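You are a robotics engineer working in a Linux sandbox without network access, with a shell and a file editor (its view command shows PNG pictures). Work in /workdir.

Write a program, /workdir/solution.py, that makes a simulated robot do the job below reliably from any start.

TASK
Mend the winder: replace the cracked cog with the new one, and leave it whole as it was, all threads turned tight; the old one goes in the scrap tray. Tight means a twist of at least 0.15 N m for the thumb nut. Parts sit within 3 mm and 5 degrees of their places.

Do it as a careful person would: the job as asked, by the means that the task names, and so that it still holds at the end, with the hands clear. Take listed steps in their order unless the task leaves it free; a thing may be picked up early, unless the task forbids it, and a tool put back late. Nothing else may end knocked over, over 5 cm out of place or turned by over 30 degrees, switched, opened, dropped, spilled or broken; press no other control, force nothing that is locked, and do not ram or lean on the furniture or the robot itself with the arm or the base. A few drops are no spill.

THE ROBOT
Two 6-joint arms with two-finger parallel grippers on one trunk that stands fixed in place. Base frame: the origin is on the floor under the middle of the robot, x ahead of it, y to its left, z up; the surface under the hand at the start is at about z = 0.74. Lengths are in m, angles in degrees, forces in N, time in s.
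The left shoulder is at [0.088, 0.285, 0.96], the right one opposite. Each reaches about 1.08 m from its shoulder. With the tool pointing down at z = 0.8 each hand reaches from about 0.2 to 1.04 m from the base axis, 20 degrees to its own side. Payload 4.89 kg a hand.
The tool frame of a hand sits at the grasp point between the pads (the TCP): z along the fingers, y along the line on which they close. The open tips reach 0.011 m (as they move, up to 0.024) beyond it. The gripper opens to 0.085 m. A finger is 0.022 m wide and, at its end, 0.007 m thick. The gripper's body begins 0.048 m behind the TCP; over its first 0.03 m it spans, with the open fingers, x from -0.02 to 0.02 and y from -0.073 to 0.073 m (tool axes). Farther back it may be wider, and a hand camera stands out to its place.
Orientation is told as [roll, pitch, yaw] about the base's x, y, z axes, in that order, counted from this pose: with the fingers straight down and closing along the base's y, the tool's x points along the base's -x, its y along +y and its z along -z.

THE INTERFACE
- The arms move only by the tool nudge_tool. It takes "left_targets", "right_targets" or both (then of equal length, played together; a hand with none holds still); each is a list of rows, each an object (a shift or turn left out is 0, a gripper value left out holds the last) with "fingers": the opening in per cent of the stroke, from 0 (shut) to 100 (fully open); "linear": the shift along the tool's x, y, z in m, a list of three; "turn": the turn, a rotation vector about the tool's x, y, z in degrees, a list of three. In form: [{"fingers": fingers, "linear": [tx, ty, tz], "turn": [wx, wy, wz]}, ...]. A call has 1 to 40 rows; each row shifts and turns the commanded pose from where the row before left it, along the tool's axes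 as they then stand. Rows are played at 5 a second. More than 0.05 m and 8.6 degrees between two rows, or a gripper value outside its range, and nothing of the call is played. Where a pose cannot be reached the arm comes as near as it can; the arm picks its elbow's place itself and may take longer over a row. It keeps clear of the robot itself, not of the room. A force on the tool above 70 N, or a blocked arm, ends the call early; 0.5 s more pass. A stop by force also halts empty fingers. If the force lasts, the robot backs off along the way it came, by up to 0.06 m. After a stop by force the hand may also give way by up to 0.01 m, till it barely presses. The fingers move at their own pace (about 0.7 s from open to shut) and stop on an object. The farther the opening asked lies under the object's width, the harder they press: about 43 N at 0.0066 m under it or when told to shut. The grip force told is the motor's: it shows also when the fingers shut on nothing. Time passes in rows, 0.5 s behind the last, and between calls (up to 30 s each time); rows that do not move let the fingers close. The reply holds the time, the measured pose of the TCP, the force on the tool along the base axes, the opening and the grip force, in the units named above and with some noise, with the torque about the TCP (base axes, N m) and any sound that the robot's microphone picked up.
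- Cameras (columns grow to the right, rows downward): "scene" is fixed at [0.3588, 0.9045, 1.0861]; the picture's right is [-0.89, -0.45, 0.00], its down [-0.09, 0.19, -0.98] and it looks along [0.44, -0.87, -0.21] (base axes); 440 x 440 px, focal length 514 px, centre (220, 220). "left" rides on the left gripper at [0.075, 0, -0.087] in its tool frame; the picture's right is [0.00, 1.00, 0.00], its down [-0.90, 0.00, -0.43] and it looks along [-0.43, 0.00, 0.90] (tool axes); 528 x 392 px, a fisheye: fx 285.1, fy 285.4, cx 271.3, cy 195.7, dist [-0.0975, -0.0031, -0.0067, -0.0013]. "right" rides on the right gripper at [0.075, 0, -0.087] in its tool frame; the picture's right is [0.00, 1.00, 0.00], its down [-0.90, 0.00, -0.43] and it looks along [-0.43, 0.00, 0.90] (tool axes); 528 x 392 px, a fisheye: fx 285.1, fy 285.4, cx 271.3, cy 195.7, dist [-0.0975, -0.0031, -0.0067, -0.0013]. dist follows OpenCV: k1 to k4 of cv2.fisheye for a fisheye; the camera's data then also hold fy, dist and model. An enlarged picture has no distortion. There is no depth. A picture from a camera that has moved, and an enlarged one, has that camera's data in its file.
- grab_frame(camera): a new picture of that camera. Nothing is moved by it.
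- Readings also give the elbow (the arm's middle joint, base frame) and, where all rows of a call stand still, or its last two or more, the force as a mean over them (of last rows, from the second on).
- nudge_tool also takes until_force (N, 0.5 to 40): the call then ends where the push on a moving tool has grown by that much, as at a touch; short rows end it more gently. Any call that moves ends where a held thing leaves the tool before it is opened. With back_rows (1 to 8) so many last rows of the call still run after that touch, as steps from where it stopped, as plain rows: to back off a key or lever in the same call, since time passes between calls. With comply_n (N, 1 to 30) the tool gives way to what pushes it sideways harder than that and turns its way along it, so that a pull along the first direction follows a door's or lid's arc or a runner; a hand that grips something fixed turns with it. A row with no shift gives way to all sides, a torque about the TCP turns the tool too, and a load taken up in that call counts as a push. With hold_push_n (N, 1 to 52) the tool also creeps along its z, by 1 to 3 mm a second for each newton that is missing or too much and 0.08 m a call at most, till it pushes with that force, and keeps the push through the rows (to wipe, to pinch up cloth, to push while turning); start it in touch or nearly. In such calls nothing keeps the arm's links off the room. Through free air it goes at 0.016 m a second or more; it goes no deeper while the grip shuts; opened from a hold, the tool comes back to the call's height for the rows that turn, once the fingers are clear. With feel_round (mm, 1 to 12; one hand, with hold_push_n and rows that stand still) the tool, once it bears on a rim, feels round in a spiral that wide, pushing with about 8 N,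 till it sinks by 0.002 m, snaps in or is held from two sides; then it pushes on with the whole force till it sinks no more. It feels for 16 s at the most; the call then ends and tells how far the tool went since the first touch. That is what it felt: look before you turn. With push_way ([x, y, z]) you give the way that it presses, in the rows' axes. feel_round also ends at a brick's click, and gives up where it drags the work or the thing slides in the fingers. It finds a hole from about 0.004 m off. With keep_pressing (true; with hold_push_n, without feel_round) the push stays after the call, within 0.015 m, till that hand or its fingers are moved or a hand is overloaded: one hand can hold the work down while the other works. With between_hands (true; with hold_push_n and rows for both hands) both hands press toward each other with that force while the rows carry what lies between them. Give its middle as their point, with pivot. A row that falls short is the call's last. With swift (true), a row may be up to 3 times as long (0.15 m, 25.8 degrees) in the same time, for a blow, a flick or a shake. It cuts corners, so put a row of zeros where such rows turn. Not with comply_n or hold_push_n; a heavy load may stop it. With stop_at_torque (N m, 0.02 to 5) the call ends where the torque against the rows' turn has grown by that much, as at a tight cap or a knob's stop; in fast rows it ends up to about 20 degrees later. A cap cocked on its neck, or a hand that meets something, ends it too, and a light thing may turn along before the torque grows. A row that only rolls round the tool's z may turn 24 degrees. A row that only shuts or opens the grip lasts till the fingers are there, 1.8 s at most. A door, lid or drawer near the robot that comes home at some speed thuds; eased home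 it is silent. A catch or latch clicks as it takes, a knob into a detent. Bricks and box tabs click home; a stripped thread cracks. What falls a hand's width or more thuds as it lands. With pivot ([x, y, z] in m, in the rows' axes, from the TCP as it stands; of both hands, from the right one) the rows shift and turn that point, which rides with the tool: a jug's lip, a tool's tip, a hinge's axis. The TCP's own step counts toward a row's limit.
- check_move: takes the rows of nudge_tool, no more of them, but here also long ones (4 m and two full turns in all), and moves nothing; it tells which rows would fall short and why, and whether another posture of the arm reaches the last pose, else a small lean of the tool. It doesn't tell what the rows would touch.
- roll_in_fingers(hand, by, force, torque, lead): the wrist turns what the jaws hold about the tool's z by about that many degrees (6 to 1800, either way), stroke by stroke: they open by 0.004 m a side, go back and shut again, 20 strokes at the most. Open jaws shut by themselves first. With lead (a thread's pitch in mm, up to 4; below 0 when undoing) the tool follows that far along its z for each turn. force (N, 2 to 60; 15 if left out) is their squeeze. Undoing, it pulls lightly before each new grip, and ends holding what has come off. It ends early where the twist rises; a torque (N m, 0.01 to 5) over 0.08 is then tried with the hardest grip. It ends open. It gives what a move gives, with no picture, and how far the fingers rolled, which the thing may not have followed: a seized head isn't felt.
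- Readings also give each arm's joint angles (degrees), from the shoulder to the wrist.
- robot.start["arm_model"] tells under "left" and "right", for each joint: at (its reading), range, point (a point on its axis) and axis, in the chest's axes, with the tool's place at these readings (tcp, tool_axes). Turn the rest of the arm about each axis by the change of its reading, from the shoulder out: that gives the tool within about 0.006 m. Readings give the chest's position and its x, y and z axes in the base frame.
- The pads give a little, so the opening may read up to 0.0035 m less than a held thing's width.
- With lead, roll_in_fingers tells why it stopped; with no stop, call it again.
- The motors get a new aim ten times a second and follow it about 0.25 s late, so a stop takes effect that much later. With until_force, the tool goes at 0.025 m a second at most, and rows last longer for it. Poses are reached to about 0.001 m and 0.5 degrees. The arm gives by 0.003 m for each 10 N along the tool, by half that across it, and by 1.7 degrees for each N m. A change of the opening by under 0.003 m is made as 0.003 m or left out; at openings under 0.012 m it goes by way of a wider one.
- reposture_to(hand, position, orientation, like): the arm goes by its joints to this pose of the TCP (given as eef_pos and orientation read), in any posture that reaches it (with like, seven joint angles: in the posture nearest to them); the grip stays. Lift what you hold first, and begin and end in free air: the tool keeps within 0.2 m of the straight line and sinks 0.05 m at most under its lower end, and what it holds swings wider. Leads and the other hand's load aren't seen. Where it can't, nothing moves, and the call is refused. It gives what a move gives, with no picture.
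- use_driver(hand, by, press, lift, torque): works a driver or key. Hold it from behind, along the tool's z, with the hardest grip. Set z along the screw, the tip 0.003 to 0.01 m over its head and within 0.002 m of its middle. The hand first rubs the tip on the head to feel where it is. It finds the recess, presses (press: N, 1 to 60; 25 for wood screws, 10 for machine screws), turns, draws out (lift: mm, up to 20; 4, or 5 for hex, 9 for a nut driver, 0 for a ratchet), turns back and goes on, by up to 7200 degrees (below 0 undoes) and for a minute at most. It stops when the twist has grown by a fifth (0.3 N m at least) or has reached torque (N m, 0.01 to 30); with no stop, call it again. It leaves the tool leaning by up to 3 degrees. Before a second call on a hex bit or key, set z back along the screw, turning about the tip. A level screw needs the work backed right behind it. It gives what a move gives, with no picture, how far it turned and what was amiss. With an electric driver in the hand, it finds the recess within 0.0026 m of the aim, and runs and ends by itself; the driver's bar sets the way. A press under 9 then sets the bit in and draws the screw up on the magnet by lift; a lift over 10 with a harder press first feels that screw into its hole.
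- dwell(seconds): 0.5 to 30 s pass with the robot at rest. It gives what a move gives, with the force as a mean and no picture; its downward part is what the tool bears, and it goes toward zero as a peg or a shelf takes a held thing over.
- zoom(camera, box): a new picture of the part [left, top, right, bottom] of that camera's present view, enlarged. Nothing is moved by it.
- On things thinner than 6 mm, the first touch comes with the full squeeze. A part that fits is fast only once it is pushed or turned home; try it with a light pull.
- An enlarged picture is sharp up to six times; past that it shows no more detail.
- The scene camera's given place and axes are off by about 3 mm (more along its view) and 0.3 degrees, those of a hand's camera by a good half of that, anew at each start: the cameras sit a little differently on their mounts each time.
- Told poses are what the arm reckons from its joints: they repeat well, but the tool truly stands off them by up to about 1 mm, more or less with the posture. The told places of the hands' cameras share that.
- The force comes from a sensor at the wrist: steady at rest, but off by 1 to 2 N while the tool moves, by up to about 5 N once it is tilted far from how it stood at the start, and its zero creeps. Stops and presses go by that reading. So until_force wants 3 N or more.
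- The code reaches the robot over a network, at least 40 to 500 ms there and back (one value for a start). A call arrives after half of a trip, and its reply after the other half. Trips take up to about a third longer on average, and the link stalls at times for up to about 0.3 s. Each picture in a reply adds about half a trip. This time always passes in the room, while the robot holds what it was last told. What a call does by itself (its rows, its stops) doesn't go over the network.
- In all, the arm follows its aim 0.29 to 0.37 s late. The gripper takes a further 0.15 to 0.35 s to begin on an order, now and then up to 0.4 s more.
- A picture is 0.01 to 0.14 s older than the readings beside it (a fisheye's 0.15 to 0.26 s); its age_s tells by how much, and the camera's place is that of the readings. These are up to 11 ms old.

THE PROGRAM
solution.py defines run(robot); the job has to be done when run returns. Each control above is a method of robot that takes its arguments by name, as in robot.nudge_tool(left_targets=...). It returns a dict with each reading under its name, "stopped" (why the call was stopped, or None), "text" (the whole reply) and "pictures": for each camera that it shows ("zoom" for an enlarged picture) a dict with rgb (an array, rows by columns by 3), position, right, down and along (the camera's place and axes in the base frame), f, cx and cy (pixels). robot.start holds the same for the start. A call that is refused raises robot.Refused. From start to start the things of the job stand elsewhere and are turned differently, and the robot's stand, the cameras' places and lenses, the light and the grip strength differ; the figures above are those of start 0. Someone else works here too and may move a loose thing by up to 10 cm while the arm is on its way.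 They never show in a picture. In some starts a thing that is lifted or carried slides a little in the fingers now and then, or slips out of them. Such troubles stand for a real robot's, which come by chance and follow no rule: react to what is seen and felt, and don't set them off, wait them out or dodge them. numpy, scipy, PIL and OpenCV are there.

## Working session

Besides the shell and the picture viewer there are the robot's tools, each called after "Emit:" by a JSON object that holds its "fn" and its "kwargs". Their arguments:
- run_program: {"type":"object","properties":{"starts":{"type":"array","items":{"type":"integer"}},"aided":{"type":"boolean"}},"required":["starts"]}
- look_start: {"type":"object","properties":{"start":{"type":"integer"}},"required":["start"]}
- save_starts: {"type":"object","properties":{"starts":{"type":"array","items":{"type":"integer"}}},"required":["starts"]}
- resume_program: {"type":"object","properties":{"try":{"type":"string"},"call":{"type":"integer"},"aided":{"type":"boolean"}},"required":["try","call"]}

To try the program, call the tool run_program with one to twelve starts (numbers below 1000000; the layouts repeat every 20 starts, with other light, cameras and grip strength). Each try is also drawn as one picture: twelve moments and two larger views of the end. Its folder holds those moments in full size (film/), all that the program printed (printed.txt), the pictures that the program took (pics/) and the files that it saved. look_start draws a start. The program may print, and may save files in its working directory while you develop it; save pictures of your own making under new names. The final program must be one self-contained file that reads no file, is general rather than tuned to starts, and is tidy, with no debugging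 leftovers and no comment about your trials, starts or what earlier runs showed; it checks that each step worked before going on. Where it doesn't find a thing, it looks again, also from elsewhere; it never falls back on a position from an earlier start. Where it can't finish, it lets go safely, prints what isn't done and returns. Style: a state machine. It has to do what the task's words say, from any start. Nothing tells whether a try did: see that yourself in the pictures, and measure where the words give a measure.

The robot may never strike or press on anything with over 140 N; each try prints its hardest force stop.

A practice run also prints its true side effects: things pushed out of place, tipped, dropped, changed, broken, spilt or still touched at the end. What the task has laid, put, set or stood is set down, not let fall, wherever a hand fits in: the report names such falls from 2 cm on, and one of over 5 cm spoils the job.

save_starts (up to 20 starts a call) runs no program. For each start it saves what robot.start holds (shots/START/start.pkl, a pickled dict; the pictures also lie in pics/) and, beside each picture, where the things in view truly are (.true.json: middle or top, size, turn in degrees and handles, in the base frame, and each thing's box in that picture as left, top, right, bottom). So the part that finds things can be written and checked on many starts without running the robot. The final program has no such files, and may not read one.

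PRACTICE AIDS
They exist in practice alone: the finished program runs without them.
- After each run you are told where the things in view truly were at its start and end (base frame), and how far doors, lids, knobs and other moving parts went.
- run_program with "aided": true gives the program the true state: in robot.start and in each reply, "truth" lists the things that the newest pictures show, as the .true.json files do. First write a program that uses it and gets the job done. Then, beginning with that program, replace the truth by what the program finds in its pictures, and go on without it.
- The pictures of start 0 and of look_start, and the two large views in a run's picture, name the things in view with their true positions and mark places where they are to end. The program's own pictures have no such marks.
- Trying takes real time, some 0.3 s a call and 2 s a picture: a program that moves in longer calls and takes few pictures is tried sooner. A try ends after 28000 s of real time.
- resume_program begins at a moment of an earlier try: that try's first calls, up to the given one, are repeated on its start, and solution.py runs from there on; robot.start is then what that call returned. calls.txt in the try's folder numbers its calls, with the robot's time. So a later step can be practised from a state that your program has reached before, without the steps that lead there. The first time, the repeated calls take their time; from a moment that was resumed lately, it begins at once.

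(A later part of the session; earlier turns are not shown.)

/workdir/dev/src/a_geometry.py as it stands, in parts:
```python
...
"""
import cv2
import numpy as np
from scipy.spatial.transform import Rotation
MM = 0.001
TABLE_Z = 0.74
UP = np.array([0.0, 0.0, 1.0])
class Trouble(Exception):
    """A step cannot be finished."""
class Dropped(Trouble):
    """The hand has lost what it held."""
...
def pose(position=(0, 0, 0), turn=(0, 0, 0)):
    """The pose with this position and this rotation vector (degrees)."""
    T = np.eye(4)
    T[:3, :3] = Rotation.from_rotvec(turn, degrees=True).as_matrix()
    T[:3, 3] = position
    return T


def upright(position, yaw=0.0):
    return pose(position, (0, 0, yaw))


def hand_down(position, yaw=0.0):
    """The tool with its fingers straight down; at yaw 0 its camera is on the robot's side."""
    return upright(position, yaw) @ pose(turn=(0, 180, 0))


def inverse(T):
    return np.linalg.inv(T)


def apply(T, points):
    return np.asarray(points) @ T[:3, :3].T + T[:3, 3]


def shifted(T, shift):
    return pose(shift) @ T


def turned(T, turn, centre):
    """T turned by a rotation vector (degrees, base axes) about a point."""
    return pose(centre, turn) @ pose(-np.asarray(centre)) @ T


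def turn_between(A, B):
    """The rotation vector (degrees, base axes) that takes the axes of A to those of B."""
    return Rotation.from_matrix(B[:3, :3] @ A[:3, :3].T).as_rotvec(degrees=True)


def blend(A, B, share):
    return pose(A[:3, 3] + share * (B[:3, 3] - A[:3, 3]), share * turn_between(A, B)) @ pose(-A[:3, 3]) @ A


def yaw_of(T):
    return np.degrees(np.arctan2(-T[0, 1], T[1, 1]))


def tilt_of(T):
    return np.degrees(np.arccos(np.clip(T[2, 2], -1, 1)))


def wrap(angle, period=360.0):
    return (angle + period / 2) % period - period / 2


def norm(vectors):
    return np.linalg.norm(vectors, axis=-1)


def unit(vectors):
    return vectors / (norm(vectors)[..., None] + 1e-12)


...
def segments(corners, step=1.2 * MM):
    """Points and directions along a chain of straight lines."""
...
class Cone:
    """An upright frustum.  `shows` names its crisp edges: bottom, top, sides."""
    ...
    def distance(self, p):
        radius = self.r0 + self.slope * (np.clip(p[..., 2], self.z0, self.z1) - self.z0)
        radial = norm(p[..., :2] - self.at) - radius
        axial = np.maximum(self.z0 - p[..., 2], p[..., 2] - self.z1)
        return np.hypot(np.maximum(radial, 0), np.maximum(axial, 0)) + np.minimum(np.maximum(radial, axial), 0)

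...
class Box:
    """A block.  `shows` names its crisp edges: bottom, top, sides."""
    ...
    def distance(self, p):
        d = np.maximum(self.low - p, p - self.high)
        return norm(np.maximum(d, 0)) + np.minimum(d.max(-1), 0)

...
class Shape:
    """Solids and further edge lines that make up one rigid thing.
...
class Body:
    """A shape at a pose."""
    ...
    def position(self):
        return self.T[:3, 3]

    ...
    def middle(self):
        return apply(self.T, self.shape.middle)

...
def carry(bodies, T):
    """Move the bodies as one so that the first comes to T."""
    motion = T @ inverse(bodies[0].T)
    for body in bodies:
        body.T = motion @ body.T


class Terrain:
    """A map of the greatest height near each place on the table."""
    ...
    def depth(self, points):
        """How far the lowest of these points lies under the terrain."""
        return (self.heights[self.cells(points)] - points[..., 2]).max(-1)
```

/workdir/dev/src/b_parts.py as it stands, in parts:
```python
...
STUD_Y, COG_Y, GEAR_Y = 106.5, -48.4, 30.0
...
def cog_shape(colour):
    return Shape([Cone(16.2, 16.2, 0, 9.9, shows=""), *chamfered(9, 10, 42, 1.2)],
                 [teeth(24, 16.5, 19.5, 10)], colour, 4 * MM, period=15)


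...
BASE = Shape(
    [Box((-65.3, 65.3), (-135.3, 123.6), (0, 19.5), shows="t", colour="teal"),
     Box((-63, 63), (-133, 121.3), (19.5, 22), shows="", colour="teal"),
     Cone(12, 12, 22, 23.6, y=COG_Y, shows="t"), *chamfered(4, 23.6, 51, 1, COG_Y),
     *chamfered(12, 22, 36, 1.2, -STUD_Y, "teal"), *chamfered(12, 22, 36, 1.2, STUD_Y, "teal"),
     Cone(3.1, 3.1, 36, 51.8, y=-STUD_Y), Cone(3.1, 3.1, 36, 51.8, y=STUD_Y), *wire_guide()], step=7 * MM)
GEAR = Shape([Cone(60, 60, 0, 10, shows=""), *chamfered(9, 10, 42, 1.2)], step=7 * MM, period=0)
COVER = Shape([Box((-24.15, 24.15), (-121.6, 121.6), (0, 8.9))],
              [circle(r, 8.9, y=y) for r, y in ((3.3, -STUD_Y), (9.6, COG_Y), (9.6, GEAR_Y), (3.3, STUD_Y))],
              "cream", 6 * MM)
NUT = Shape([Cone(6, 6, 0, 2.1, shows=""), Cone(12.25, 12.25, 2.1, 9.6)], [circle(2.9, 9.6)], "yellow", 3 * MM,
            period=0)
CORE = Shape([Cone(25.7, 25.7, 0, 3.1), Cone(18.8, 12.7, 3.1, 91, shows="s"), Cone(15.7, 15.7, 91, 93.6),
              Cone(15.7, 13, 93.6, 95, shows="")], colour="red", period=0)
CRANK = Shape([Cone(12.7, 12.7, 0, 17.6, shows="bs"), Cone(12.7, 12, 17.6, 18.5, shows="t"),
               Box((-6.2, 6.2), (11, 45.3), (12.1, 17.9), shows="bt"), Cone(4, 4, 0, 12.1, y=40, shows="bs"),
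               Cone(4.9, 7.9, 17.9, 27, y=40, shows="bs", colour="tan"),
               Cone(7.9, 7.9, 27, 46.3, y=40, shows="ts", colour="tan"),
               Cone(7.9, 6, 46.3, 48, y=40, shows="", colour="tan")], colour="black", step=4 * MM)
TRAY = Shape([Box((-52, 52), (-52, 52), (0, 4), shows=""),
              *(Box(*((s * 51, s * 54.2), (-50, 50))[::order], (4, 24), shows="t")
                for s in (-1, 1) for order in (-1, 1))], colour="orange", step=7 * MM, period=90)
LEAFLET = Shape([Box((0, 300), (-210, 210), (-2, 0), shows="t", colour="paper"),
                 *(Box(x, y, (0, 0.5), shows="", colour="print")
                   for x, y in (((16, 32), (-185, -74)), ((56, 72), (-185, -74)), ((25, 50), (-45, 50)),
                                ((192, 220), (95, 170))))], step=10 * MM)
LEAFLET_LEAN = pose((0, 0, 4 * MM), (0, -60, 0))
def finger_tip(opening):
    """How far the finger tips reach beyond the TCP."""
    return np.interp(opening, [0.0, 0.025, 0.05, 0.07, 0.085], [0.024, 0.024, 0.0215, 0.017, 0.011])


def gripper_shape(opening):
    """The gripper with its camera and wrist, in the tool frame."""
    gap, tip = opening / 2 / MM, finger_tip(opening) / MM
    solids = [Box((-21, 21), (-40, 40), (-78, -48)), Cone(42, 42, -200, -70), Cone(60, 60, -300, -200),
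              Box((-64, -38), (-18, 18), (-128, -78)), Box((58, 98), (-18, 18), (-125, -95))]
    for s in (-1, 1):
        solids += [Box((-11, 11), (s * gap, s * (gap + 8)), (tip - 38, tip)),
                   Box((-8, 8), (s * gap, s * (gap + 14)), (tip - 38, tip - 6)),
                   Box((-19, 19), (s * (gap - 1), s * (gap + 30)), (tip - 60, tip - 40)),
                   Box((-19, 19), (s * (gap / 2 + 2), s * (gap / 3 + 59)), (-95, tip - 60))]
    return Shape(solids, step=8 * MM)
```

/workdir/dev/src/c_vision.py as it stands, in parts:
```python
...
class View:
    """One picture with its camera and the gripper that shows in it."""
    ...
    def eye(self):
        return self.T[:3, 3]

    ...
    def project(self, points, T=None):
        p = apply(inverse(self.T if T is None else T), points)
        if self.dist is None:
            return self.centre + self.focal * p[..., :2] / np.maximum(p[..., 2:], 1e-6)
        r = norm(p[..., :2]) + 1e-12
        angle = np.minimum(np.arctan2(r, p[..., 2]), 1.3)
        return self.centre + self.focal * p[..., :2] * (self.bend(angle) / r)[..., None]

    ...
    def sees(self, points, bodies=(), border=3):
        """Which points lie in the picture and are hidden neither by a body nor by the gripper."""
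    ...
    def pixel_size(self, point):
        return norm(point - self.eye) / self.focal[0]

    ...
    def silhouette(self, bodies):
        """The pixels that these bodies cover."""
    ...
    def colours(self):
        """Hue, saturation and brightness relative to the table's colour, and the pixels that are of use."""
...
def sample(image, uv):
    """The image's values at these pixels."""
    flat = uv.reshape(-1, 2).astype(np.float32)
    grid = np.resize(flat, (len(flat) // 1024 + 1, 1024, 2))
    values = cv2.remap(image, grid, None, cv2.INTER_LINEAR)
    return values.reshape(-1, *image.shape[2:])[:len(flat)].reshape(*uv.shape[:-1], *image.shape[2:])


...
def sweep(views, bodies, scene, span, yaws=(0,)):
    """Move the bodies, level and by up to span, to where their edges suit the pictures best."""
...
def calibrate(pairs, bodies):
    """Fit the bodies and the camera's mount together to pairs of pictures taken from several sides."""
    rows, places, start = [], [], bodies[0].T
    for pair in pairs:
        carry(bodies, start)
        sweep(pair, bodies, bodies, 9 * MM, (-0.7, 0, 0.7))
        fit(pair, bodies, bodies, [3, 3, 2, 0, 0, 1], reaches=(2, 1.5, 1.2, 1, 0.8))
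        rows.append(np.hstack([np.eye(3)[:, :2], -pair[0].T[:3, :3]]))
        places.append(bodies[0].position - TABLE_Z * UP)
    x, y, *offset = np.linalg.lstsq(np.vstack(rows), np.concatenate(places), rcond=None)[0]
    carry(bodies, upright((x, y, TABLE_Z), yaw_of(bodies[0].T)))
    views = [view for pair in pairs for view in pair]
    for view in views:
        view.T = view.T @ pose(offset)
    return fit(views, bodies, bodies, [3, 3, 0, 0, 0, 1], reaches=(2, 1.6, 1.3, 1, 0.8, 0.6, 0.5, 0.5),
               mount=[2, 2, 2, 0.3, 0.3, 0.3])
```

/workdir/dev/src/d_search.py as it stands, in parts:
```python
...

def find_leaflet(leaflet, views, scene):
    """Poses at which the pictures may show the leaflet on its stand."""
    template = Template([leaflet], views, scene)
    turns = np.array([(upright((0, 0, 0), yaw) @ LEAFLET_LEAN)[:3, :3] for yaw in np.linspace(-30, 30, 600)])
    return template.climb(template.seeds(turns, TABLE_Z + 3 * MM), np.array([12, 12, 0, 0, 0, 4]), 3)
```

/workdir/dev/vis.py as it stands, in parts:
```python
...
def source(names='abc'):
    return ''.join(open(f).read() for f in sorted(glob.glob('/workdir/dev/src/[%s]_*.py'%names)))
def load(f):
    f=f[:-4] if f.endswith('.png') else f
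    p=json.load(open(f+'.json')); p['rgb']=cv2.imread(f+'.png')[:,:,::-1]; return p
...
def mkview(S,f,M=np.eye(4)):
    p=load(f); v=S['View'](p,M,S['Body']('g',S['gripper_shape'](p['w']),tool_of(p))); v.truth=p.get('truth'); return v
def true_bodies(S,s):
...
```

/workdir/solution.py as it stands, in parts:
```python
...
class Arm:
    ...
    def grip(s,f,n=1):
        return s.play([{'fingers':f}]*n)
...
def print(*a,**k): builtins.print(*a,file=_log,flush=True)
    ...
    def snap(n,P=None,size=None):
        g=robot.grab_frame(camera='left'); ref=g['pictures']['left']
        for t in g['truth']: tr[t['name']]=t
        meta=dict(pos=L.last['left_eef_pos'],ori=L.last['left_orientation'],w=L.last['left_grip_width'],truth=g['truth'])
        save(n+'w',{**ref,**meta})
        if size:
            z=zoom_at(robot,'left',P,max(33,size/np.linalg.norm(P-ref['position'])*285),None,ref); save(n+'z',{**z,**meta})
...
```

```bash
cd /workdir; python3 - <<'E'
p='dev/src/b_parts.py'; s=open(p).read()
old=s[s.index("def gripper_shape"):]
new='''@cache
def gripper_shape(opening, camera=True):
    """The gripper with its wrist and camera, in the tool frame."""
    gap, tip = opening / 2 / MM, finger_tip(opening) / MM
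    solids = [Box((-21, 21), (-40, 40), (-78, -48)), Cone(42, 42, -200, -70), Cone(60, 60, -300, -200),
              Box((-64, -38), (-18, 18), (-128, -78))] + camera * [Box((58, 98), (-18, 18), (-125, -84))]
    for s in (-1, 1):
        solids += [Box((-11, 11), (s * gap, s * (gap + 8)), (tip - 38, tip)),
                   Box((-8, 8), (s * gap, s * (gap + 14)), (tip - 38, tip - 6)),
                   Box((-19, 19), (s * (gap - 1), s * (gap + 30)), (tip - 60, tip - 40)),
                   Box((-19, 19), (s * (gap / 2 + 2), s * (gap / 3 + 59)), (-95, tip - 60))]
    return Shape(solids, step=10 * MM)


@dataclass
class Pinch:
    """A place (mm) where the fingers can close across a part's z axis, with their tips `depth` beyond it."""
    point: tuple
    width: float
    depth: float
    along_x: bool = False


@dataclass
class Kind:
    """How a kind of part is handled."""
    shape: Shape
    pinches: list  # the first is the one by which the part is fitted
    yaw: float  # of the tool at the winder
    rise: float  # mm above its seat at which the part comes free
    peek: float  # mm by which it is held aside so that the camera sees its seat
    push: float = 8.0  # N that send it home


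CRANKS = Kind(CRANK, [Pinch((0, 0, 9), 26, 6, True), Pinch((0, 40, 37), 16, 9)], -90, 11, 0, push=28)
CORES = Kind(CORE, [Pinch((0, 0, 54), 33, 11)], 0, 12, 30)
NUTS = Kind(NUT, [Pinch((0, 0, 6), 24, 4)], 90, 8, 15)
COVERS = Kind(COVER, [Pinch((0, y, 4.5), 48, 3, True) for y in (0, -25, 55, -75, 85)], -90, 30, 0)
OLD_COGS, NEW_COGS = (Kind(cog_shape(colour), [Pinch((0, 0, 31), 18, 11)], 0, 27, 25) for colour in ("yellow", "white"))


class Part(Body):
    """A part that comes off.  `seat` is its pose on the winder, in the base plate's frame."""

    def __init__(self, name, kind, y, z, seated=True):
        super().__init__(name, kind.shape, pose((0, y * MM, z * MM)))
        self.kind, self.seat, self.seated = kind, self.T, seated


'''
s=s.replace(old,new); open(p,'w').write(s)
p='dev/src/a_geometry.py'; s=open(p).read()
s=s.replace("import cv2\n","from dataclasses import dataclass\nfrom functools import cache\n\nimport cv2\n")
open(p,'w').write(s)
p='dev/src/c_vision.py'; s=open(p).read()
s=s.replace("mount=[2, 2, 2, 0.3, 0.3, 0.3]","mount=[2, 2, 3, 0.3, 0.3, 0.3]")
open(p,'w').write(s)
p='dev/vis.py'; s=open(p).read()
s=s.replace("S['gripper_shape'](p['w'])","S['gripper_shape'](round(p['w'],3),False)")
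open(p,'w').write(s)
E
cat > dev/src/e_arm.py <<'E'
# ---------------------------------------------------------------- the arms

def lean_and_yaw(T):
    """A tool's orientation: its lean from straight down (about x and y) and its yaw, in degrees."""
    lean = unit(np.cross(-UP, T[:3, 2])) * (180 - tilt_of(T))
    return np.append(lean[:2], yaw_of(pose(turn=-lean) @ T))


def tool_path(A, B, step, turn_step):
    """Poses after A up to B, along which the wrist does not wind up."""
    a, b = (np.concatenate([T[:3, 3], lean_and_yaw(T)]) for T in (A, B))
    change = b - a
    count = int(max(norm(change[:3]) / step, (norm(change[3:5]) + abs(change[5])) / turn_step) + 0.999)
    return [pose(c[:3], (*c[3:5], 0)) @ hand_down((0, 0, 0), c[5]) for c in np.linspace(a, b, max(count, 1) + 1)[1:]]


class Chain:
    """The joints of an arm, to tell where it can put the tool."""

    def __init__(self, start, side):
        model = {key: np.array(value) for key, value in start["arm_model"][side].items()}
        moving = model["range"][:, 1] > model["range"][:, 0]
        chest, tool = pose(start["chest position"]), pose(model["tcp"])
        chest[:3, :3], tool[:3, :3] = np.transpose(start["chest axes"]), model["tool_axes"].T
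        self.limits = model["range"][moving] - model["at"][moving, None] + [14, -14]
        self.points, self.axes = apply(chest, model["point"][moving]), model["axis"][moving] @ chest[:3, :3].T
        self.tool = chest @ tool

    def forward(self, turns):
        T, points, axes = np.eye(4), [], []
        for turn, point, axis in zip(turns, self.points, self.axes):
            points.append(apply(T, point))
            axes.append(T[:3, :3] @ axis)
            T = T @ turned(np.eye(4), turn * axis, point)
        return T @ self.tool, np.array(points), np.array(axes)

    def links(self, goal):
        """Points along the forearm and wrist with the tool at the goal, or None if that is out of reach."""
        turns = np.zeros(len(self.points))
        for target in tool_path(self.tool, goal, 0.1, 25) + 7 * [goal]:
            T, points, axes = self.forward(turns)
            error = np.concatenate([target[:3, 3] - T[:3, 3], 0.2 * np.radians(turn_between(T, target))])
            slope = np.hstack([np.cross(axes, T[:3, 3] - points), 0.2 * axes])
            turns += np.clip(np.degrees(np.linalg.solve(slope @ slope.T + 2e-4 * np.eye(6), slope @ error)), -30, 30)
        if norm(error) < 2 * MM and ((self.limits[:, 0] < turns) & (turns < self.limits[:, 1])).all():
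            return segments(points[2:], 0.03)[:, :3]
        return None


class Arm:
    """An arm with its gripper and camera.  `aim` is the pose that its rows go on from."""

    def __init__(self, robot, side):
        self.robot, self.side = robot, side
        self.read(robot.start)
        self.aim = self.tool
        self.chain = Chain(robot.start, side)
        self.lens = View(robot.start["pictures"][side])
        self.camera = inverse(self.tool) @ self.lens.told
        self.mount = np.eye(4)
        self.held = self.in_hand = self.grip_width = None

    def read(self, reply):
        position, orientation, self.force, self.moment, self.opening = (
            np.array(reply[f"{self.side}_{key}"]) for key in ("eef_pos", "orientation", "force", "moment", "grip_width"))
        self.tool = pose(position, Rotation.from_euler("xyz", orientation, degrees=True).as_rotvec(degrees=True))
        self.tool = self.tool @ hand_down((0, 0, 0))
        self.stopped, self.text = reply["stopped"], reply["text"]

    def play(self, rows, **options):
        """Play the rows; tells whether they ran to their end."""
        for first in range(0, len(rows), 40):
            self.read(self.robot.nudge_tool(**{f"{self.side}_targets": rows[first:first + 40]}, **options))
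            if self.stopped:
                self.aim = self.tool
            if self.held:
                self.held.T = self.tool @ self.in_hand
                if self.opening < self.grip_width - 4 * MM or "left the tool" in self.text:
                    raise Dropped(f"the {self.held.name} slipped out of the fingers")
            if self.stopped:
                return False
        return True

    def rows(self, path, step, turn_step=8.0):
        """The rows that take the aim along a path."""
        rows = []
        for goal in path:
            for target in tool_path(self.aim, goal, step, turn_step):
                change = inverse(self.aim) @ target
                linear, turn = change[:3, 3].round(4), turn_between(np.eye(4), change).round(1)
                rows.append({"linear": linear.tolist(), "turn": turn.tolist()})
                self.aim = self.aim @ pose(linear, turn)
        return rows

    def move(self, path, step=0.02, opening=None):
        """Move through free air and come to rest."""
        rows = self.rows(path, step) + [{}]
        if opening is not None:
            rows[0]["fingers"] = self.per_cent(opening)
        if not self.play(rows):
            raise Trouble(f"the {self.side} arm was stopped on its way")
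        self.aim = blend(self.aim, self.tool, 0.5)

    def settle(self, goal):
        """Move to a pose nearby and take out what the arm is off."""
        for _ in range(4):
            self.move([goal], step=0.01)
            if norm(self.tool[:3, 3] - goal[:3, 3]) < 0.5 * MM:
                break

    def probe(self, goal, force, step=2 * MM):
        """Move to the goal unless the tool meets this force; tells whether it got there."""
        return self.play(self.rows([goal], step, 2.0), until_force=force)

    def along(self, distance):
        """The aim, shifted in the direction in which the fingers point."""
        return self.aim @ pose(distance * UP)

    def roll(self, angle, advance, step, **options):
        """Turn about the tool's z while going along it; tells whether that ran to its end."""
        count = int(abs(angle) / step + 0.999)
        depths = np.linspace(0, advance, count + 1).round(4)
        turn = round(angle / count, 1)
        self.aim = self.aim @ pose(depths[-1] * UP, count * turn * UP)
        return self.play([{"linear": [0, 0, round(d, 4)], "turn": [0, 0, turn]} for d in np.diff(depths).tolist()],
                         **options)

    def rest(self):
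        """Stand still so that force and moment are read as means."""
        self.play([{}] * 3)

    @staticmethod
    def per_cent(opening):
        return min(round(float(opening) / 0.00085), 100)

    def open(self, opening):
        self.held = None
        self.play([{"fingers": self.per_cent(opening)}])

    def close(self, width):
        """Shut the fingers; tells whether they hold something of this width."""
        self.play([{"fingers": 0}])
        return abs(self.opening - width) < 4 * MM

    def hold(self, part, in_hand):
        self.held, self.in_hand, self.grip_width = part, in_hand, self.opening

    def look(self, point=None, size=None):
        """A wide picture, or an enlarged one of what lies within `size` of a point."""
        if point is None:
            picture = self.robot.grab_frame(camera=self.side)["pictures"][self.side]
        else:
            self.lens.T = self.tool @ self.camera @ self.mount
            half = int(np.clip(size / self.lens.pixel_size(point), 33, 150))
            u, v = np.clip(self.lens.project(point), half, np.array(self.lens.rgb.shape[1::-1]) - half).astype(int).tolist()
            picture = self.robot.zoom(camera=self.side, box=[u - half, v - half, u + half, v + half])["pictures"]["zoom"]
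        return View(picture, self.mount, Body("gripper", gripper_shape(round(float(self.opening), 3), False), self.tool))

    def route(self, goal, scene):
        """Poses from the aim to the goal or above it that clear the scene; a load is kept low."""
        clearance = 0.011 if self.held else 0.03
        terrain = Terrain([body for body in scene if body is not self.held], clearance + 2 * MM)
        points = gripper_shape(round(float(self.opening), 2) if self.held else 0.06).points
        if self.held:
            points = np.vstack([points, apply(self.in_hand, self.held.shape.points)])
        path = [self.aim] + tool_path(self.aim, goal, clearance + 4 * MM, 8)
        line = np.array([T[2, 3] for T in path])
        floor = line + [terrain.depth(apply(T, points)) + clearance for T in path]
        floor[[0, -1]] = np.maximum(floor, line)[[0, -1]]
        steps = np.arange(len(path))
        heights = (floor - 0.025 * np.maximum(abs(steps[:, None] - steps) - 1, 0)).max(1)
        if not self.held:
            heights = np.maximum(heights, line)
        return [shifted(T, (height - z) * UP) for T, height, z in zip(path, heights, line)]

    def travel(self, goal, scene, opening=None, land=True):
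        """Go over the scene to the goal, or without `land` only as far down as is safe for anything."""
        self.move(self.route(goal, scene) + land * [goal], 0.02 if self.held else 0.045, opening)

    def reaches(self, goal, scene):
        """Whether the arm can put the tool there with its links clear of the scene."""
        links = self.chain.links(goal)
        return links is not None and links[:, 2].min() > TABLE_Z + 0.08 and all(
            body.distance(links).min() > 0.07 for body in scene if body is not self.held)


E
```

```text
(no output)
```

```bash
cd /workdir; python3 - <<'E'
p='dev/src/e_arm.py'; s=open(p).read()
s=s.replace("return segments(points[2:], 0.03)[:, :3]","return segments(points[2:5], 0.03)[:, :3]")
old=s[s.index("    def roll("):s.index("    def rest(")]
new='''    def roll(self, yaw, advance, opening, step=22.5, **options):
        """Set the fingers, then turn about the upright tool's z to this yaw while going along it."""
        angle = yaw_of(self.aim) - yaw
        count = int(abs(angle) / step + 0.95) or 1
        turn, depths = round(angle / count, 1), np.linspace(0, advance, count + 1).round(4)
        self.aim = self.aim @ pose(depths[-1] * UP, count * turn * UP)
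        rows = [{"linear": [0, 0, depth], "turn": [0, 0, float(turn)]} for depth in np.diff(depths).round(4).tolist()]
        return self.play([{"fingers": self.per_cent(opening)}] + rows, **options)

    def tug(self):
        """Pull lightly; tells whether what the fingers are shut on is held fast."""
        start = shifted(self.aim, (self.tool - self.aim)[2, 3] * UP)
        self.play(self.rows([shifted(start, 3 * MM * UP)], MM) + [{}])
        fast = self.tool[2, 3] - start[2, 3] < 1.7 * MM
        if fast:
            self.play(self.rows([start], 3 * MM))
        return fast

'''
s=s.replace(old,new)
s=s.replace('''    def close(self, width):
        """Shut the fingers; tells whether they hold something of this width."""
        self.play([{"fingers": 0}])
        return abs(self.opening - width) < 4 * MM
''','''    def grips(self, pinch):
        return abs(self.opening - pinch.width * MM) < 4 * MM
''')
s=s.replace('''    def open(self, opening):
        self.held = None
''','''    def set_fingers(self, opening):
        self.held = None
''')
open(p,'w').write(s)
p='dev/src/a_geometry.py'; s=open(p).read()
s=s.replace("from functools import cache\n","from functools import cache\nfrom itertools import product\n")
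open(p,'w').write(s)
E
cat > dev/src/f_bench.py <<'E'
# ---------------------------------------------------------------- what stands on the table

SHOWN_WIDE, SHOWN_CLOSE = 0.3, 0.45  # share of a thing's edges that pictures must show for it to count as seen
STEEPEST = 56  # degrees by which the tool may lean


@dataclass
class Grasp:
    pinch: Pinch
    T: np.ndarray  # the tool in the part's frame
    upright: bool  # the tool points along the part's z, so that the part can be fitted this way

    @property
    def opening(self):
        return (self.pinch.width + 20) * MM


def grasps(part, yaw):
    """The ways to take a part as it lies, the best first."""
    axis, found = part.T[:3, 2], []
    for rank, pinch in enumerate(part.kind.pinches):
        if pinch.along_x:
            sides = [part.T[:3, 0]]
        elif tilt_of(part.T) > 20:
            sides = [unit(np.cross(UP, axis))]
        else:
            sides = [unit(np.cross(axis, upright((0, 0, 0), angle)[:3, 0])) for angle in range(0, 180, 30)]
        slants = [0] if part.seated else [0, 25, -25, 40, -40, 47, -47, 55, -55]
        for side, sign, slant, share in product(sides, (1, -1), slants, (1, 0.65, 0.35)):
            T = pose(apply(part.T, np.array(pinch.point) * MM))
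            T[:3, :3] = np.column_stack([np.cross(axis, sign * side), sign * side, -axis])
            T = T @ pose(turn=(0, slant, 0)) @ pose((share * pinch.depth * MM - finger_tip(pinch.width * MM)) * UP)
            *lean, tool_yaw = lean_and_yaw(T)
            if norm(lean) < STEEPEST and abs(tool_yaw) < 140:
                cost = 30 * rank + 60 * bool(slant) + abs(slant) + norm(lean) + abs(tool_yaw - yaw) / 6 - 60 * share
                found.append((cost, Grasp(pinch, inverse(part.T) @ T, rank == 0 and slant == 0 and share > 0.5)))
    return [grasp for _, grasp in sorted(found, key=lambda entry: entry[0])]


class Bench:
    """The things on the table, as far as they are known."""

    def __init__(self):
        self.base, self.gear = Body("base", BASE), Body("gear", GEAR, pose((0, GEAR_Y * MM, 24 * MM)))
        self.tray, self.leaflet = Body("tray", TRAY), Body("leaflet", LEAFLET)
        self.parts = {part.name: part for part in (
            Part("crank", CRANKS, GEAR_Y, 55), Part("core", CORES, COG_Y, 54),
            Part("left nut", NUTS, STUD_Y, 45), Part("right nut", NUTS, -STUD_Y, 45), Part("cover", COVERS, 0, 36),
            Part("old cog", OLD_COGS, COG_Y, 24), Part("new cog", NEW_COGS, COG_Y, 24, seated=False))}
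        self.scene = []
        self.off_table = np.zeros(Terrain.SIZE, bool)

    @property
    def winder(self):
        return [self.base, self.gear] + [part for part in self.parts.values() if part.seated]

    def others(self, *bodies):
        return [body for body in self.scene if body not in bodies]

    def seat(self, part):
        return self.base.T @ part.seat

    def misplaced(self, part):
        """By how much (m, degrees) the part is off its seat."""
        off = inverse(self.seat(part)) @ part.T
        return norm(off[:3, 3]), max(tilt_of(off), abs(yaw_of(off)) * (part.shape.period == 360))

    def in_tray(self, part):
        place = apply(inverse(self.tray.T), part.middle)
        return abs(place[:2]).max() < 0.045 and place[2] < 0.035

    # ------------------------------------------------------------ seeing

    def find(self, bodies, views):
        """Look for bodies that stand on the table; tells whether the wide pictures show them."""
        scene, before, best = self.others(*bodies), bodies[0].T, []
        search = find_leaflet if bodies[0] is self.leaflet else find_standing
        for T in search(bodies, views, scene):
            carry(bodies, T)
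            sweep(views, bodies, scene, 8 * MM)
            best.append((fit(views, bodies, scene, [8, 8, 0, 0, 0, 5], reaches=(6, 4, 3, 2, 1.5)), bodies[0].T))
        share, T = max(best, key=lambda entry: entry[0], default=(0, before))
        carry(bodies, T if share > SHOWN_WIDE else before)
        if share > SHOWN_WIDE:
            self.scene = scene + bodies
        return share > SHOWN_WIDE

    def map_table(self, views):
        """Mark the places that show neither bare table nor a known thing."""
        cells = np.dstack(np.mgrid[:Terrain.SIZE[0], :Terrain.SIZE[1]]) * Terrain.CELL + Terrain.CORNER
        places, votes = np.dstack([cells, np.full(Terrain.SIZE, TABLE_Z)]), 0
        for view in views:
            _, saturation, value, usable = view.colours()
            vote = np.where((saturation < 0.33) & (value > 0.3), 1, -1) * (usable & ~view.silhouette(self.scene))
            votes = votes + sample(vote.astype(np.float32), view.project(places))
        marked = cv2.morphologyEx((votes < 0).astype(np.uint8), cv2.MORPH_OPEN, np.ones((9, 9)))
        self.off_table = cv2.dilate(marked, np.ones((21, 21))) > 0

    def refresh(self, view):
        """Follow the things in a wide picture that are no longer where they were."""
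        for bodies in [self.winder] + [[body] for body in self.others(*self.winder, self.leaflet)]:
            if view.sees(bodies[0].middle[None], self.others(*bodies), border=40)[0]:
                before = bodies[0].T
                share = fit([view], bodies, self.scene, [2, 2, 0, 0, 0, 1], reaches=(3, 2, 1.5))
                carry(bodies, before)
                if share < SHOWN_WIDE:
                    self.find(bodies, [view])

    def measure(self, bodies, views, span=5 * MM):
        """Refine the place of bodies from close pictures; tells whether these show them."""
        before = bodies[0].T
        yaws = {0: [0], 15: np.arange(-7.5, 7, 2.5)}.get(bodies[0].shape.period, [0] if len(bodies) > 1 else [-3, 0, 3])
        sweep(views, bodies, self.scene, span, yaws)
        seen = fit(views, bodies, self.scene, [2, 2, 0, 0, 0, 3 * bool(bodies[0].shape.period)]) > SHOWN_CLOSE
        if not seen:
            carry(bodies, before)
        return seen

    def measure_grip(self, arm, grasp, views):
        """Find how the held part sits in the fingers; tells whether the pictures show it."""
        part, axes, tries = arm.held, arm.tool[:3, :3], []
        pivot, spin = apply(part.T, np.array(grasp.pinch.point) * MM), 3 * bool(part.shape.period)
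        believed = part.T
        for slid, drop in ((0, 0), (-5, 1), (5, 1), (-11, 2), (11, 2), (0, 4)):
            part.T = shifted(turned(believed, slid * axes[:, 1], pivot), -drop * MM * UP)
            freedom = [2, 0.5, 2, 0.4, 4, spin] if drop else [1.5, 0.5, 0.3, 0.3, 0.4, spin]
            sweep(views, [part], self.scene, 3 * MM)
            tries.append((fit(views, [part], self.scene, freedom, axes) - 0.06 * bool(drop), part.T))
            if tries[0][0] > 0.85:
                break
        share, T = max(tries, key=lambda entry: entry[0])
        part.T = T if share > SHOWN_CLOSE else believed
        arm.in_hand = inverse(arm.tool) @ part.T
        return share > SHOWN_CLOSE

    # ------------------------------------------------------------ choosing grasps and places

    def has_room(self, part, T, grasp, tool):
        """Whether the fingers at the tool pose can open and draw back from the part at T without touching."""
        around = np.vstack([body.points for body in self.others(part)])
        around, own = around[norm(around - tool[:3, 3]) < 0.33], apply(T, part.shape.points)
        for opening, back in ((grasp.pinch.width * MM, 0), *product([grasp.opening], (0, 0.015, 0.04))):
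            gripper = Body("gripper", gripper_shape(round(opening, 3)), tool @ pose(-back * UP))
            if (gripper.points[:, 2].min() < TABLE_Z + 0.8 * MM or gripper.distance(around).min(initial=1) < MM
                    or gripper.distance(own).min() < (MM if opening == grasp.opening else -2 * MM)):
                return False
        return True

    def grasp(self, arm, part, upright_only=False):
        """The best way in which this arm can take the part, or None."""
        for grasp in grasps(part, -90 if part.seated and part.kind is NUTS else part.kind.yaw):
            tool = part.T @ grasp.T
            if (grasp.upright or not upright_only) and self.has_room(part, part.T, grasp, tool) and all(
                    arm.reaches(T, self.others(part)) for T in (tool, shifted(tool, 0.08 * UP))):
                return grasp
        return None

    def stances(self, arm):
        """Upright orientations for the held part, each with the yaw that the wrist has to make for it."""
        spun = [upright((0, 0, 0), yaw_of(arm.held.T) + yaw) for yaw in range(0, 360, 30)]
        yaws = [lean_and_yaw(T @ inverse(arm.in_hand))[2] for T in spun]
        return [(abs(yaw - lean_and_yaw(arm.aim)[2]), T) for T, yaw in zip(spun, yaws) if abs(yaw) < 140]

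    def can_stand(self, arm, grasp, T):
        tool = T @ inverse(arm.in_hand)
        return self.has_room(arm.held, T, grasp, tool) and all(
            arm.reaches(shifted(tool, lift * UP), self.scene) for lift in (0, 0.08))

    def tray_place(self, arm, grasp):
        """The pose in which this arm can stand the held part in the tray, or None."""
        places = [shifted(T, apply(self.tray.T, 4 * MM * UP)) for _, T in sorted(self.stances(arm), key=lambda e: e[0])]
        return next((T for T in places[:5] if self.can_stand(arm, grasp, T)), None)

    def free_place(self, arm, grasp, wish, taker):
        """A pose on the bare table near `wish` for the held part, where the arm `taker` can get it; or None."""
        part = arm.held
        terrain, footprint = Terrain(self.others(part), 0.036), part.shape.points[::5] * [1, 1, 0]
        spots = apply(self.base.T, np.array([*product(np.arange(-0.18, 0.07, 0.015), np.arange(-0.45, 0.45, 0.015), [0])]))
        stances = self.stances(arm)
        costs = norm((spots - wish)[:, None, :2]) + [0.001 * effort for effort, _ in stances]
        for spot, stance in zip(*np.unravel_index(np.argsort(costs, axis=None), costs.shape)):
            T = shifted(stances[stance][1], spots[spot])
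            points = apply(T, footprint)
            if (terrain.depth(points) < MM and not self.off_table[Terrain.cells(points)].any()
                    and taker.reaches(hand_down(spots[spot] + 0.13 * UP), []) and self.can_stand(arm, grasp, T)):
                return T
        return None


E
cat > dev/src/g_job.py <<'E'
# ---------------------------------------------------------------- the job

STEPS = [("take off", "crank"), ("take off", "core"), ("take off", "left nut"), ("take off", "right nut"),
         ("take off", "cover"), ("scrap", "old cog"), ("fit", "new cog"), ("fit", "cover"),
         ("fit", "right nut"), ("fit", "left nut"), ("fit", "core"), ("fit", "crank")]
SCAN = [((0.62, 0.2), 0), ((0.62, -0.05), 0), ((0.76, -0.05), 0), ((0.76, 0.25), 0),
        ((0.55, -0.2), 0), ((0.55, 0.45), 0), ((0.65, -0.1), -60), ((0.7, 0.3), 60)]  # places and yaws to look from
SCAN_Z, MOST_TRIES = 1.05, 14
PITCH, TIGHT = 1 * MM, 0.24  # the nuts' thread, and the twist (N m) that they are given
NUT_PINCH = NUTS.pinches[0]
NUT_OPENING = (NUT_PINCH.width + 12) * MM


class Job:
    """The state machine.  Each state is a method that returns the next one."""

    def __init__(self, robot):
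        self.left, self.right = Arm(robot, "left"), Arm(robot, "right")
        self.arm = self.right
        self.bench = Bench()
        self.steps = list(STEPS)
        self.task = self.part = self.grasp = None
        self.tries = self.inspections = 0

    def run(self):
        state = self.survey
        while state:
            try:
                state = state()
            except Dropped:
                state = self.recover

    # ------------------------------------------------------------ moves that several states make

    def count_try(self):
        self.tries += 1
        if self.tries > MOST_TRIES:
            raise Trouble(f"the tries to {self.task} the {self.part.name} did not work")

    def park(self, arm):
        home = hand_down((0.42, 0.52 if arm is self.left else -0.52, 1.08))
        arm.move([shifted(arm.aim, max(SCAN_Z - arm.aim[2, 3], 0) * UP)], 0.04)
        arm.travel(home, self.bench.scene, 0.085)

    def use(self, arm):
        if arm is not self.arm:
            self.park(self.arm)
            self.arm = arm

    def overlook(self, point, yaw=0.0, height=0.22):
        """Bring the working hand over a point, or as near to that as it gets, and take a wide picture."""
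        arm, shoulder = self.arm, self.arm.chain.points[0]
        for back in np.arange(0, 0.4, 0.03):
            place = point + back * unit((shoulder - point) * [1, 1, 0])
            goal = hand_down((*place[:2], TABLE_Z + height), yaw)
            if arm.reaches(goal, self.bench.scene) and arm.reaches(shifted(goal, 0.08 * UP), []):
                break
        arm.travel(goal, self.bench.scene, land=False)
        return arm.look()

    def close_up(self, part):
        return self.arm.look(part.middle, min(part.shape.radius + 0.018, 0.1))

    def draw_back(self):
        """Open the fingers and take them off the part, along their axis."""
        self.arm.set_fingers(self.grasp.opening)
        self.arm.move([self.arm.along(-self.standoff())])

    def standoff(self):
        """How far back from the grasp the finger tips are well clear of the part."""
        return 0.04 - apply(inverse(self.grasp.T), self.part.shape.points)[:, 2].min()

    # ------------------------------------------------------------ states: finding things

    def survey(self):
        """Find the things of the job and calibrate the left hand's camera on the winder."""
        bench, arm, views = self.bench, self.left, []
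        self.use(arm)
        arm.move([shifted(arm.aim, max(SCAN_Z - arm.aim[2, 3], 0) * UP)])
        wanted = [bench.winder, [bench.leaflet], [bench.tray], [bench.parts["new cog"]]]
        for place, yaw in SCAN:
            arm.travel(hand_down((*place, SCAN_Z), yaw), bench.scene, land=False)
            views.append(arm.look())
            if len(views) >= 4:
                wanted = [bodies for bodies in wanted if not bench.find(bodies, views[-4:])]
                if not wanted:
                    break
        missing = [bodies[0].name for bodies in wanted if bodies[0] is not bench.leaflet]
        if missing:
            raise Trouble(f"the {missing[0]} was not found")
        bench.map_table(views)
        return self.calibrate

    def calibrate(self):
        bench, arm = self.bench, self.left
        for _ in range(3):
            bench.refresh(self.overlook(bench.base.position))
            pairs = []
            for place, yaw, target, size in (((0, -0.04), -90, 0.03, 0.07), ((0.02, 0), 0, 0, 0.125), ((0, 0.11), 90, 0.06, 0.07)):
                arm.travel(bench.base.T @ hand_down((*place, 0.195), yaw), bench.scene, land=False)
                pairs.append([arm.look(), arm.look(apply(bench.base.T, (0, target, 0.045)), size)])
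            if calibrate(pairs, bench.winder) > 0.55:
                arm.mount = inverse(pairs[0][0].told) @ pairs[0][0].T
                return self.next_step
        raise Trouble("the winder could not be measured")

    def next_step(self):
        if not self.steps:
            return self.inspect
        self.task, name = self.steps[0]
        self.part, self.tries = self.bench.parts[name], 0
        return self.locate

    def step_done(self):
        self.steps.pop(0)
        return self.next_step

    def taker(self):
        """The arm that is to bring the part to its goal."""
        over_tray = hand_down(self.bench.tray.position + 0.15 * UP)
        return self.right if self.task == "scrap" and not self.left.reaches(over_tray, []) else self.left

    def choose_grasp(self):
        bench, part = self.bench, self.part
        arms = [self.left] if part.seated else sorted((self.left, self.right), key=lambda arm: arm is not self.taker())
        for upright_only, arm in product((True, False), arms):
            self.grasp = bench.grasp(arm, part, upright_only)
            if self.grasp:
                self.use(arm)
                return True
        return False

    def locate(self):
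        """Look at the part from high up, then from just above it."""
        self.count_try()
        bench, part = self.bench, self.part
        if not self.choose_grasp():
            return self.search
        arm, believed = self.arm, part.position
        bench.refresh(self.overlook(part.middle, lean_and_yaw(part.T @ self.grasp.T)[2]))
        if norm(part.position - believed) > 5 * MM:
            return self.locate
        arm.travel(part.T @ self.grasp.T @ pose(-self.standoff() * UP), bench.scene, self.grasp.opening)
        tool, views = part.T @ self.grasp.T, [self.close_up(part)]
        if part.seated and not bench.measure(bench.winder, [arm.look()] + views):
            return self.search
        if not bench.measure([part], views, (2 if part.seated else 6) * MM):
            return self.search
        if part.seated and part.kind in (CRANKS, OLD_COGS):
            turn = pose(turn=yaw_of(inverse(bench.seat(part)) @ part.T) * UP)
            twin = bench.parts["new cog"] if part.kind is OLD_COGS else part
            twin.seat = part.seat = part.seat @ turn
        if not self.grasp.pinch.along_x:
            shift = apply(part.T, np.array(self.grasp.pinch.point) * MM) - apply(tool @ inverse(self.grasp.T), np.array(self.grasp.pinch.point) * MM)
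            self.grasp.T = inverse(part.T) @ shifted(tool, shift)
        return self.take

    def search(self):
        """Look for a part that is not where it was thought to be."""
        self.count_try()
        bench, part = self.bench, self.part
        views = [self.overlook(part.middle, yaw, 0.26) for yaw in (-60, 60)]
        bench.refresh(views[-1])
        part.seated = False
        if bench.find([part], views):
            return self.locate
        raise Trouble(f"the {part.name} was not found")

    def recover(self):
        """The part has slipped out of the fingers."""
        self.part.seated = False
        self.arm.set_fingers(self.grasp.opening)
        self.arm.move([self.arm.along(-0.06)])
        return self.search

    # ------------------------------------------------------------ states: taking a part

    def take(self):
        """Reach down and shut the fingers on the part."""
        arm, part, pinch = self.arm, self.part, self.grasp.pinch
        tool = part.T @ self.grasp.T
        arm.settle(tool @ pose(-(self.standoff() - 8 * MM) * UP))
        if not arm.probe(tool, 6, 5 * MM) and norm(arm.tool[:3, 3] - tool[:3, 3]) > 2 * MM:
            arm.move([arm.along(-0.05)])
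            return self.search
        arm.settle(tool)
        arm.set_fingers(0)
        if not arm.grips(pinch):
            self.draw_back()
            return self.search
        if part.seated and part.kind is NUTS:
            return self.unscrew
        return self.lift

    def unscrew(self):
        """Undo a nut by half turns till a light pull takes it off."""
        arm, nut = self.arm, self.part
        for stroke in range(24):
            arm.roll(90, -PITCH * (90 - yaw_of(arm.aim)) / 360, 0)
            if not arm.grips(NUT_PINCH):
                return self.recover
            if (stroke >= 10 or not nut.seated) and not arm.tug():
                nut.T = arm.tool @ inverse(self.grasp.T)
                return self.lift
            arm.roll(-90, 0, NUT_OPENING)
        raise Trouble(f"the {nut.name} does not come off")

    def lift(self):
        """Draw the part off whatever it sits on and decide where it goes."""
        arm, part, bench = self.arm, self.part, self.bench
        in_hand = inverse(self.grasp.T)
        point = np.array(self.grasp.pinch.point) * MM
        off = apply(inverse(arm.tool) @ part.T, point) - apply(in_hand, point)
        arm.hold(part, shifted(in_hand, off * [1, 0, 1]))
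        height = (bench.seat(part) - part.T)[2, 3] + (part.kind.rise + 8) * MM if part.seated else 0.012
        part.seated = False
        if not arm.probe(shifted(arm.aim, height * UP), 18 if part.kind is CRANKS else 8, 3 * MM):
            self.draw_back()
            return self.search
        return self.deliver

    def deliver(self):
        if self.task == "fit" and self.arm is self.left and self.grasp.upright:
            return self.fit_part
        if self.task == "scrap" and self.bench.tray_place(self.arm, self.grasp) is not None:
            return self.scrap
        return self.put_down

    # ------------------------------------------------------------ states: setting a part down

    def set_down(self, T):
        """From just above, stand the held part at this pose and let go; tells whether it is seen there."""
        arm, part = self.arm, self.part
        self.bench.measure_grip(arm, self.grasp, [self.close_up(part)])
        tool = T @ inverse(arm.in_hand)
        arm.move([shifted(tool, 8 * MM * UP)])
        arm.probe(shifted(tool, -8 * MM * UP), 3.5)
        part.T = upright((*part.position[:2], T[2, 3]), yaw_of(part.T))
        self.draw_back()
        return self.bench.measure([part], [self.close_up(part)])

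    def put_down(self):
        """Stand the part on a free spot of the table: for later, for the other hand or for a better grip."""
        arm, part, bench = self.arm, self.part, self.bench
        wish = part.position
        if self.task == "take off":
            wish = apply(bench.base.T, (0, 0.29, 0) if part.kind is COVERS else (-0.125, part.seat[1, 3], 0))
        place = bench.free_place(arm, self.grasp, wish, self.taker())
        if place is None:
            raise Trouble(f"there is no free place for the {part.name}")
        arm.travel(shifted(place, 0.014 * UP) @ inverse(arm.in_hand), bench.scene)
        if not self.set_down(place):
            return self.search
        return self.step_done if self.task == "take off" else self.locate

    def scrap(self):
        """Stand the old cog in the tray."""
        self.count_try()
        arm, bench = self.arm, self.bench
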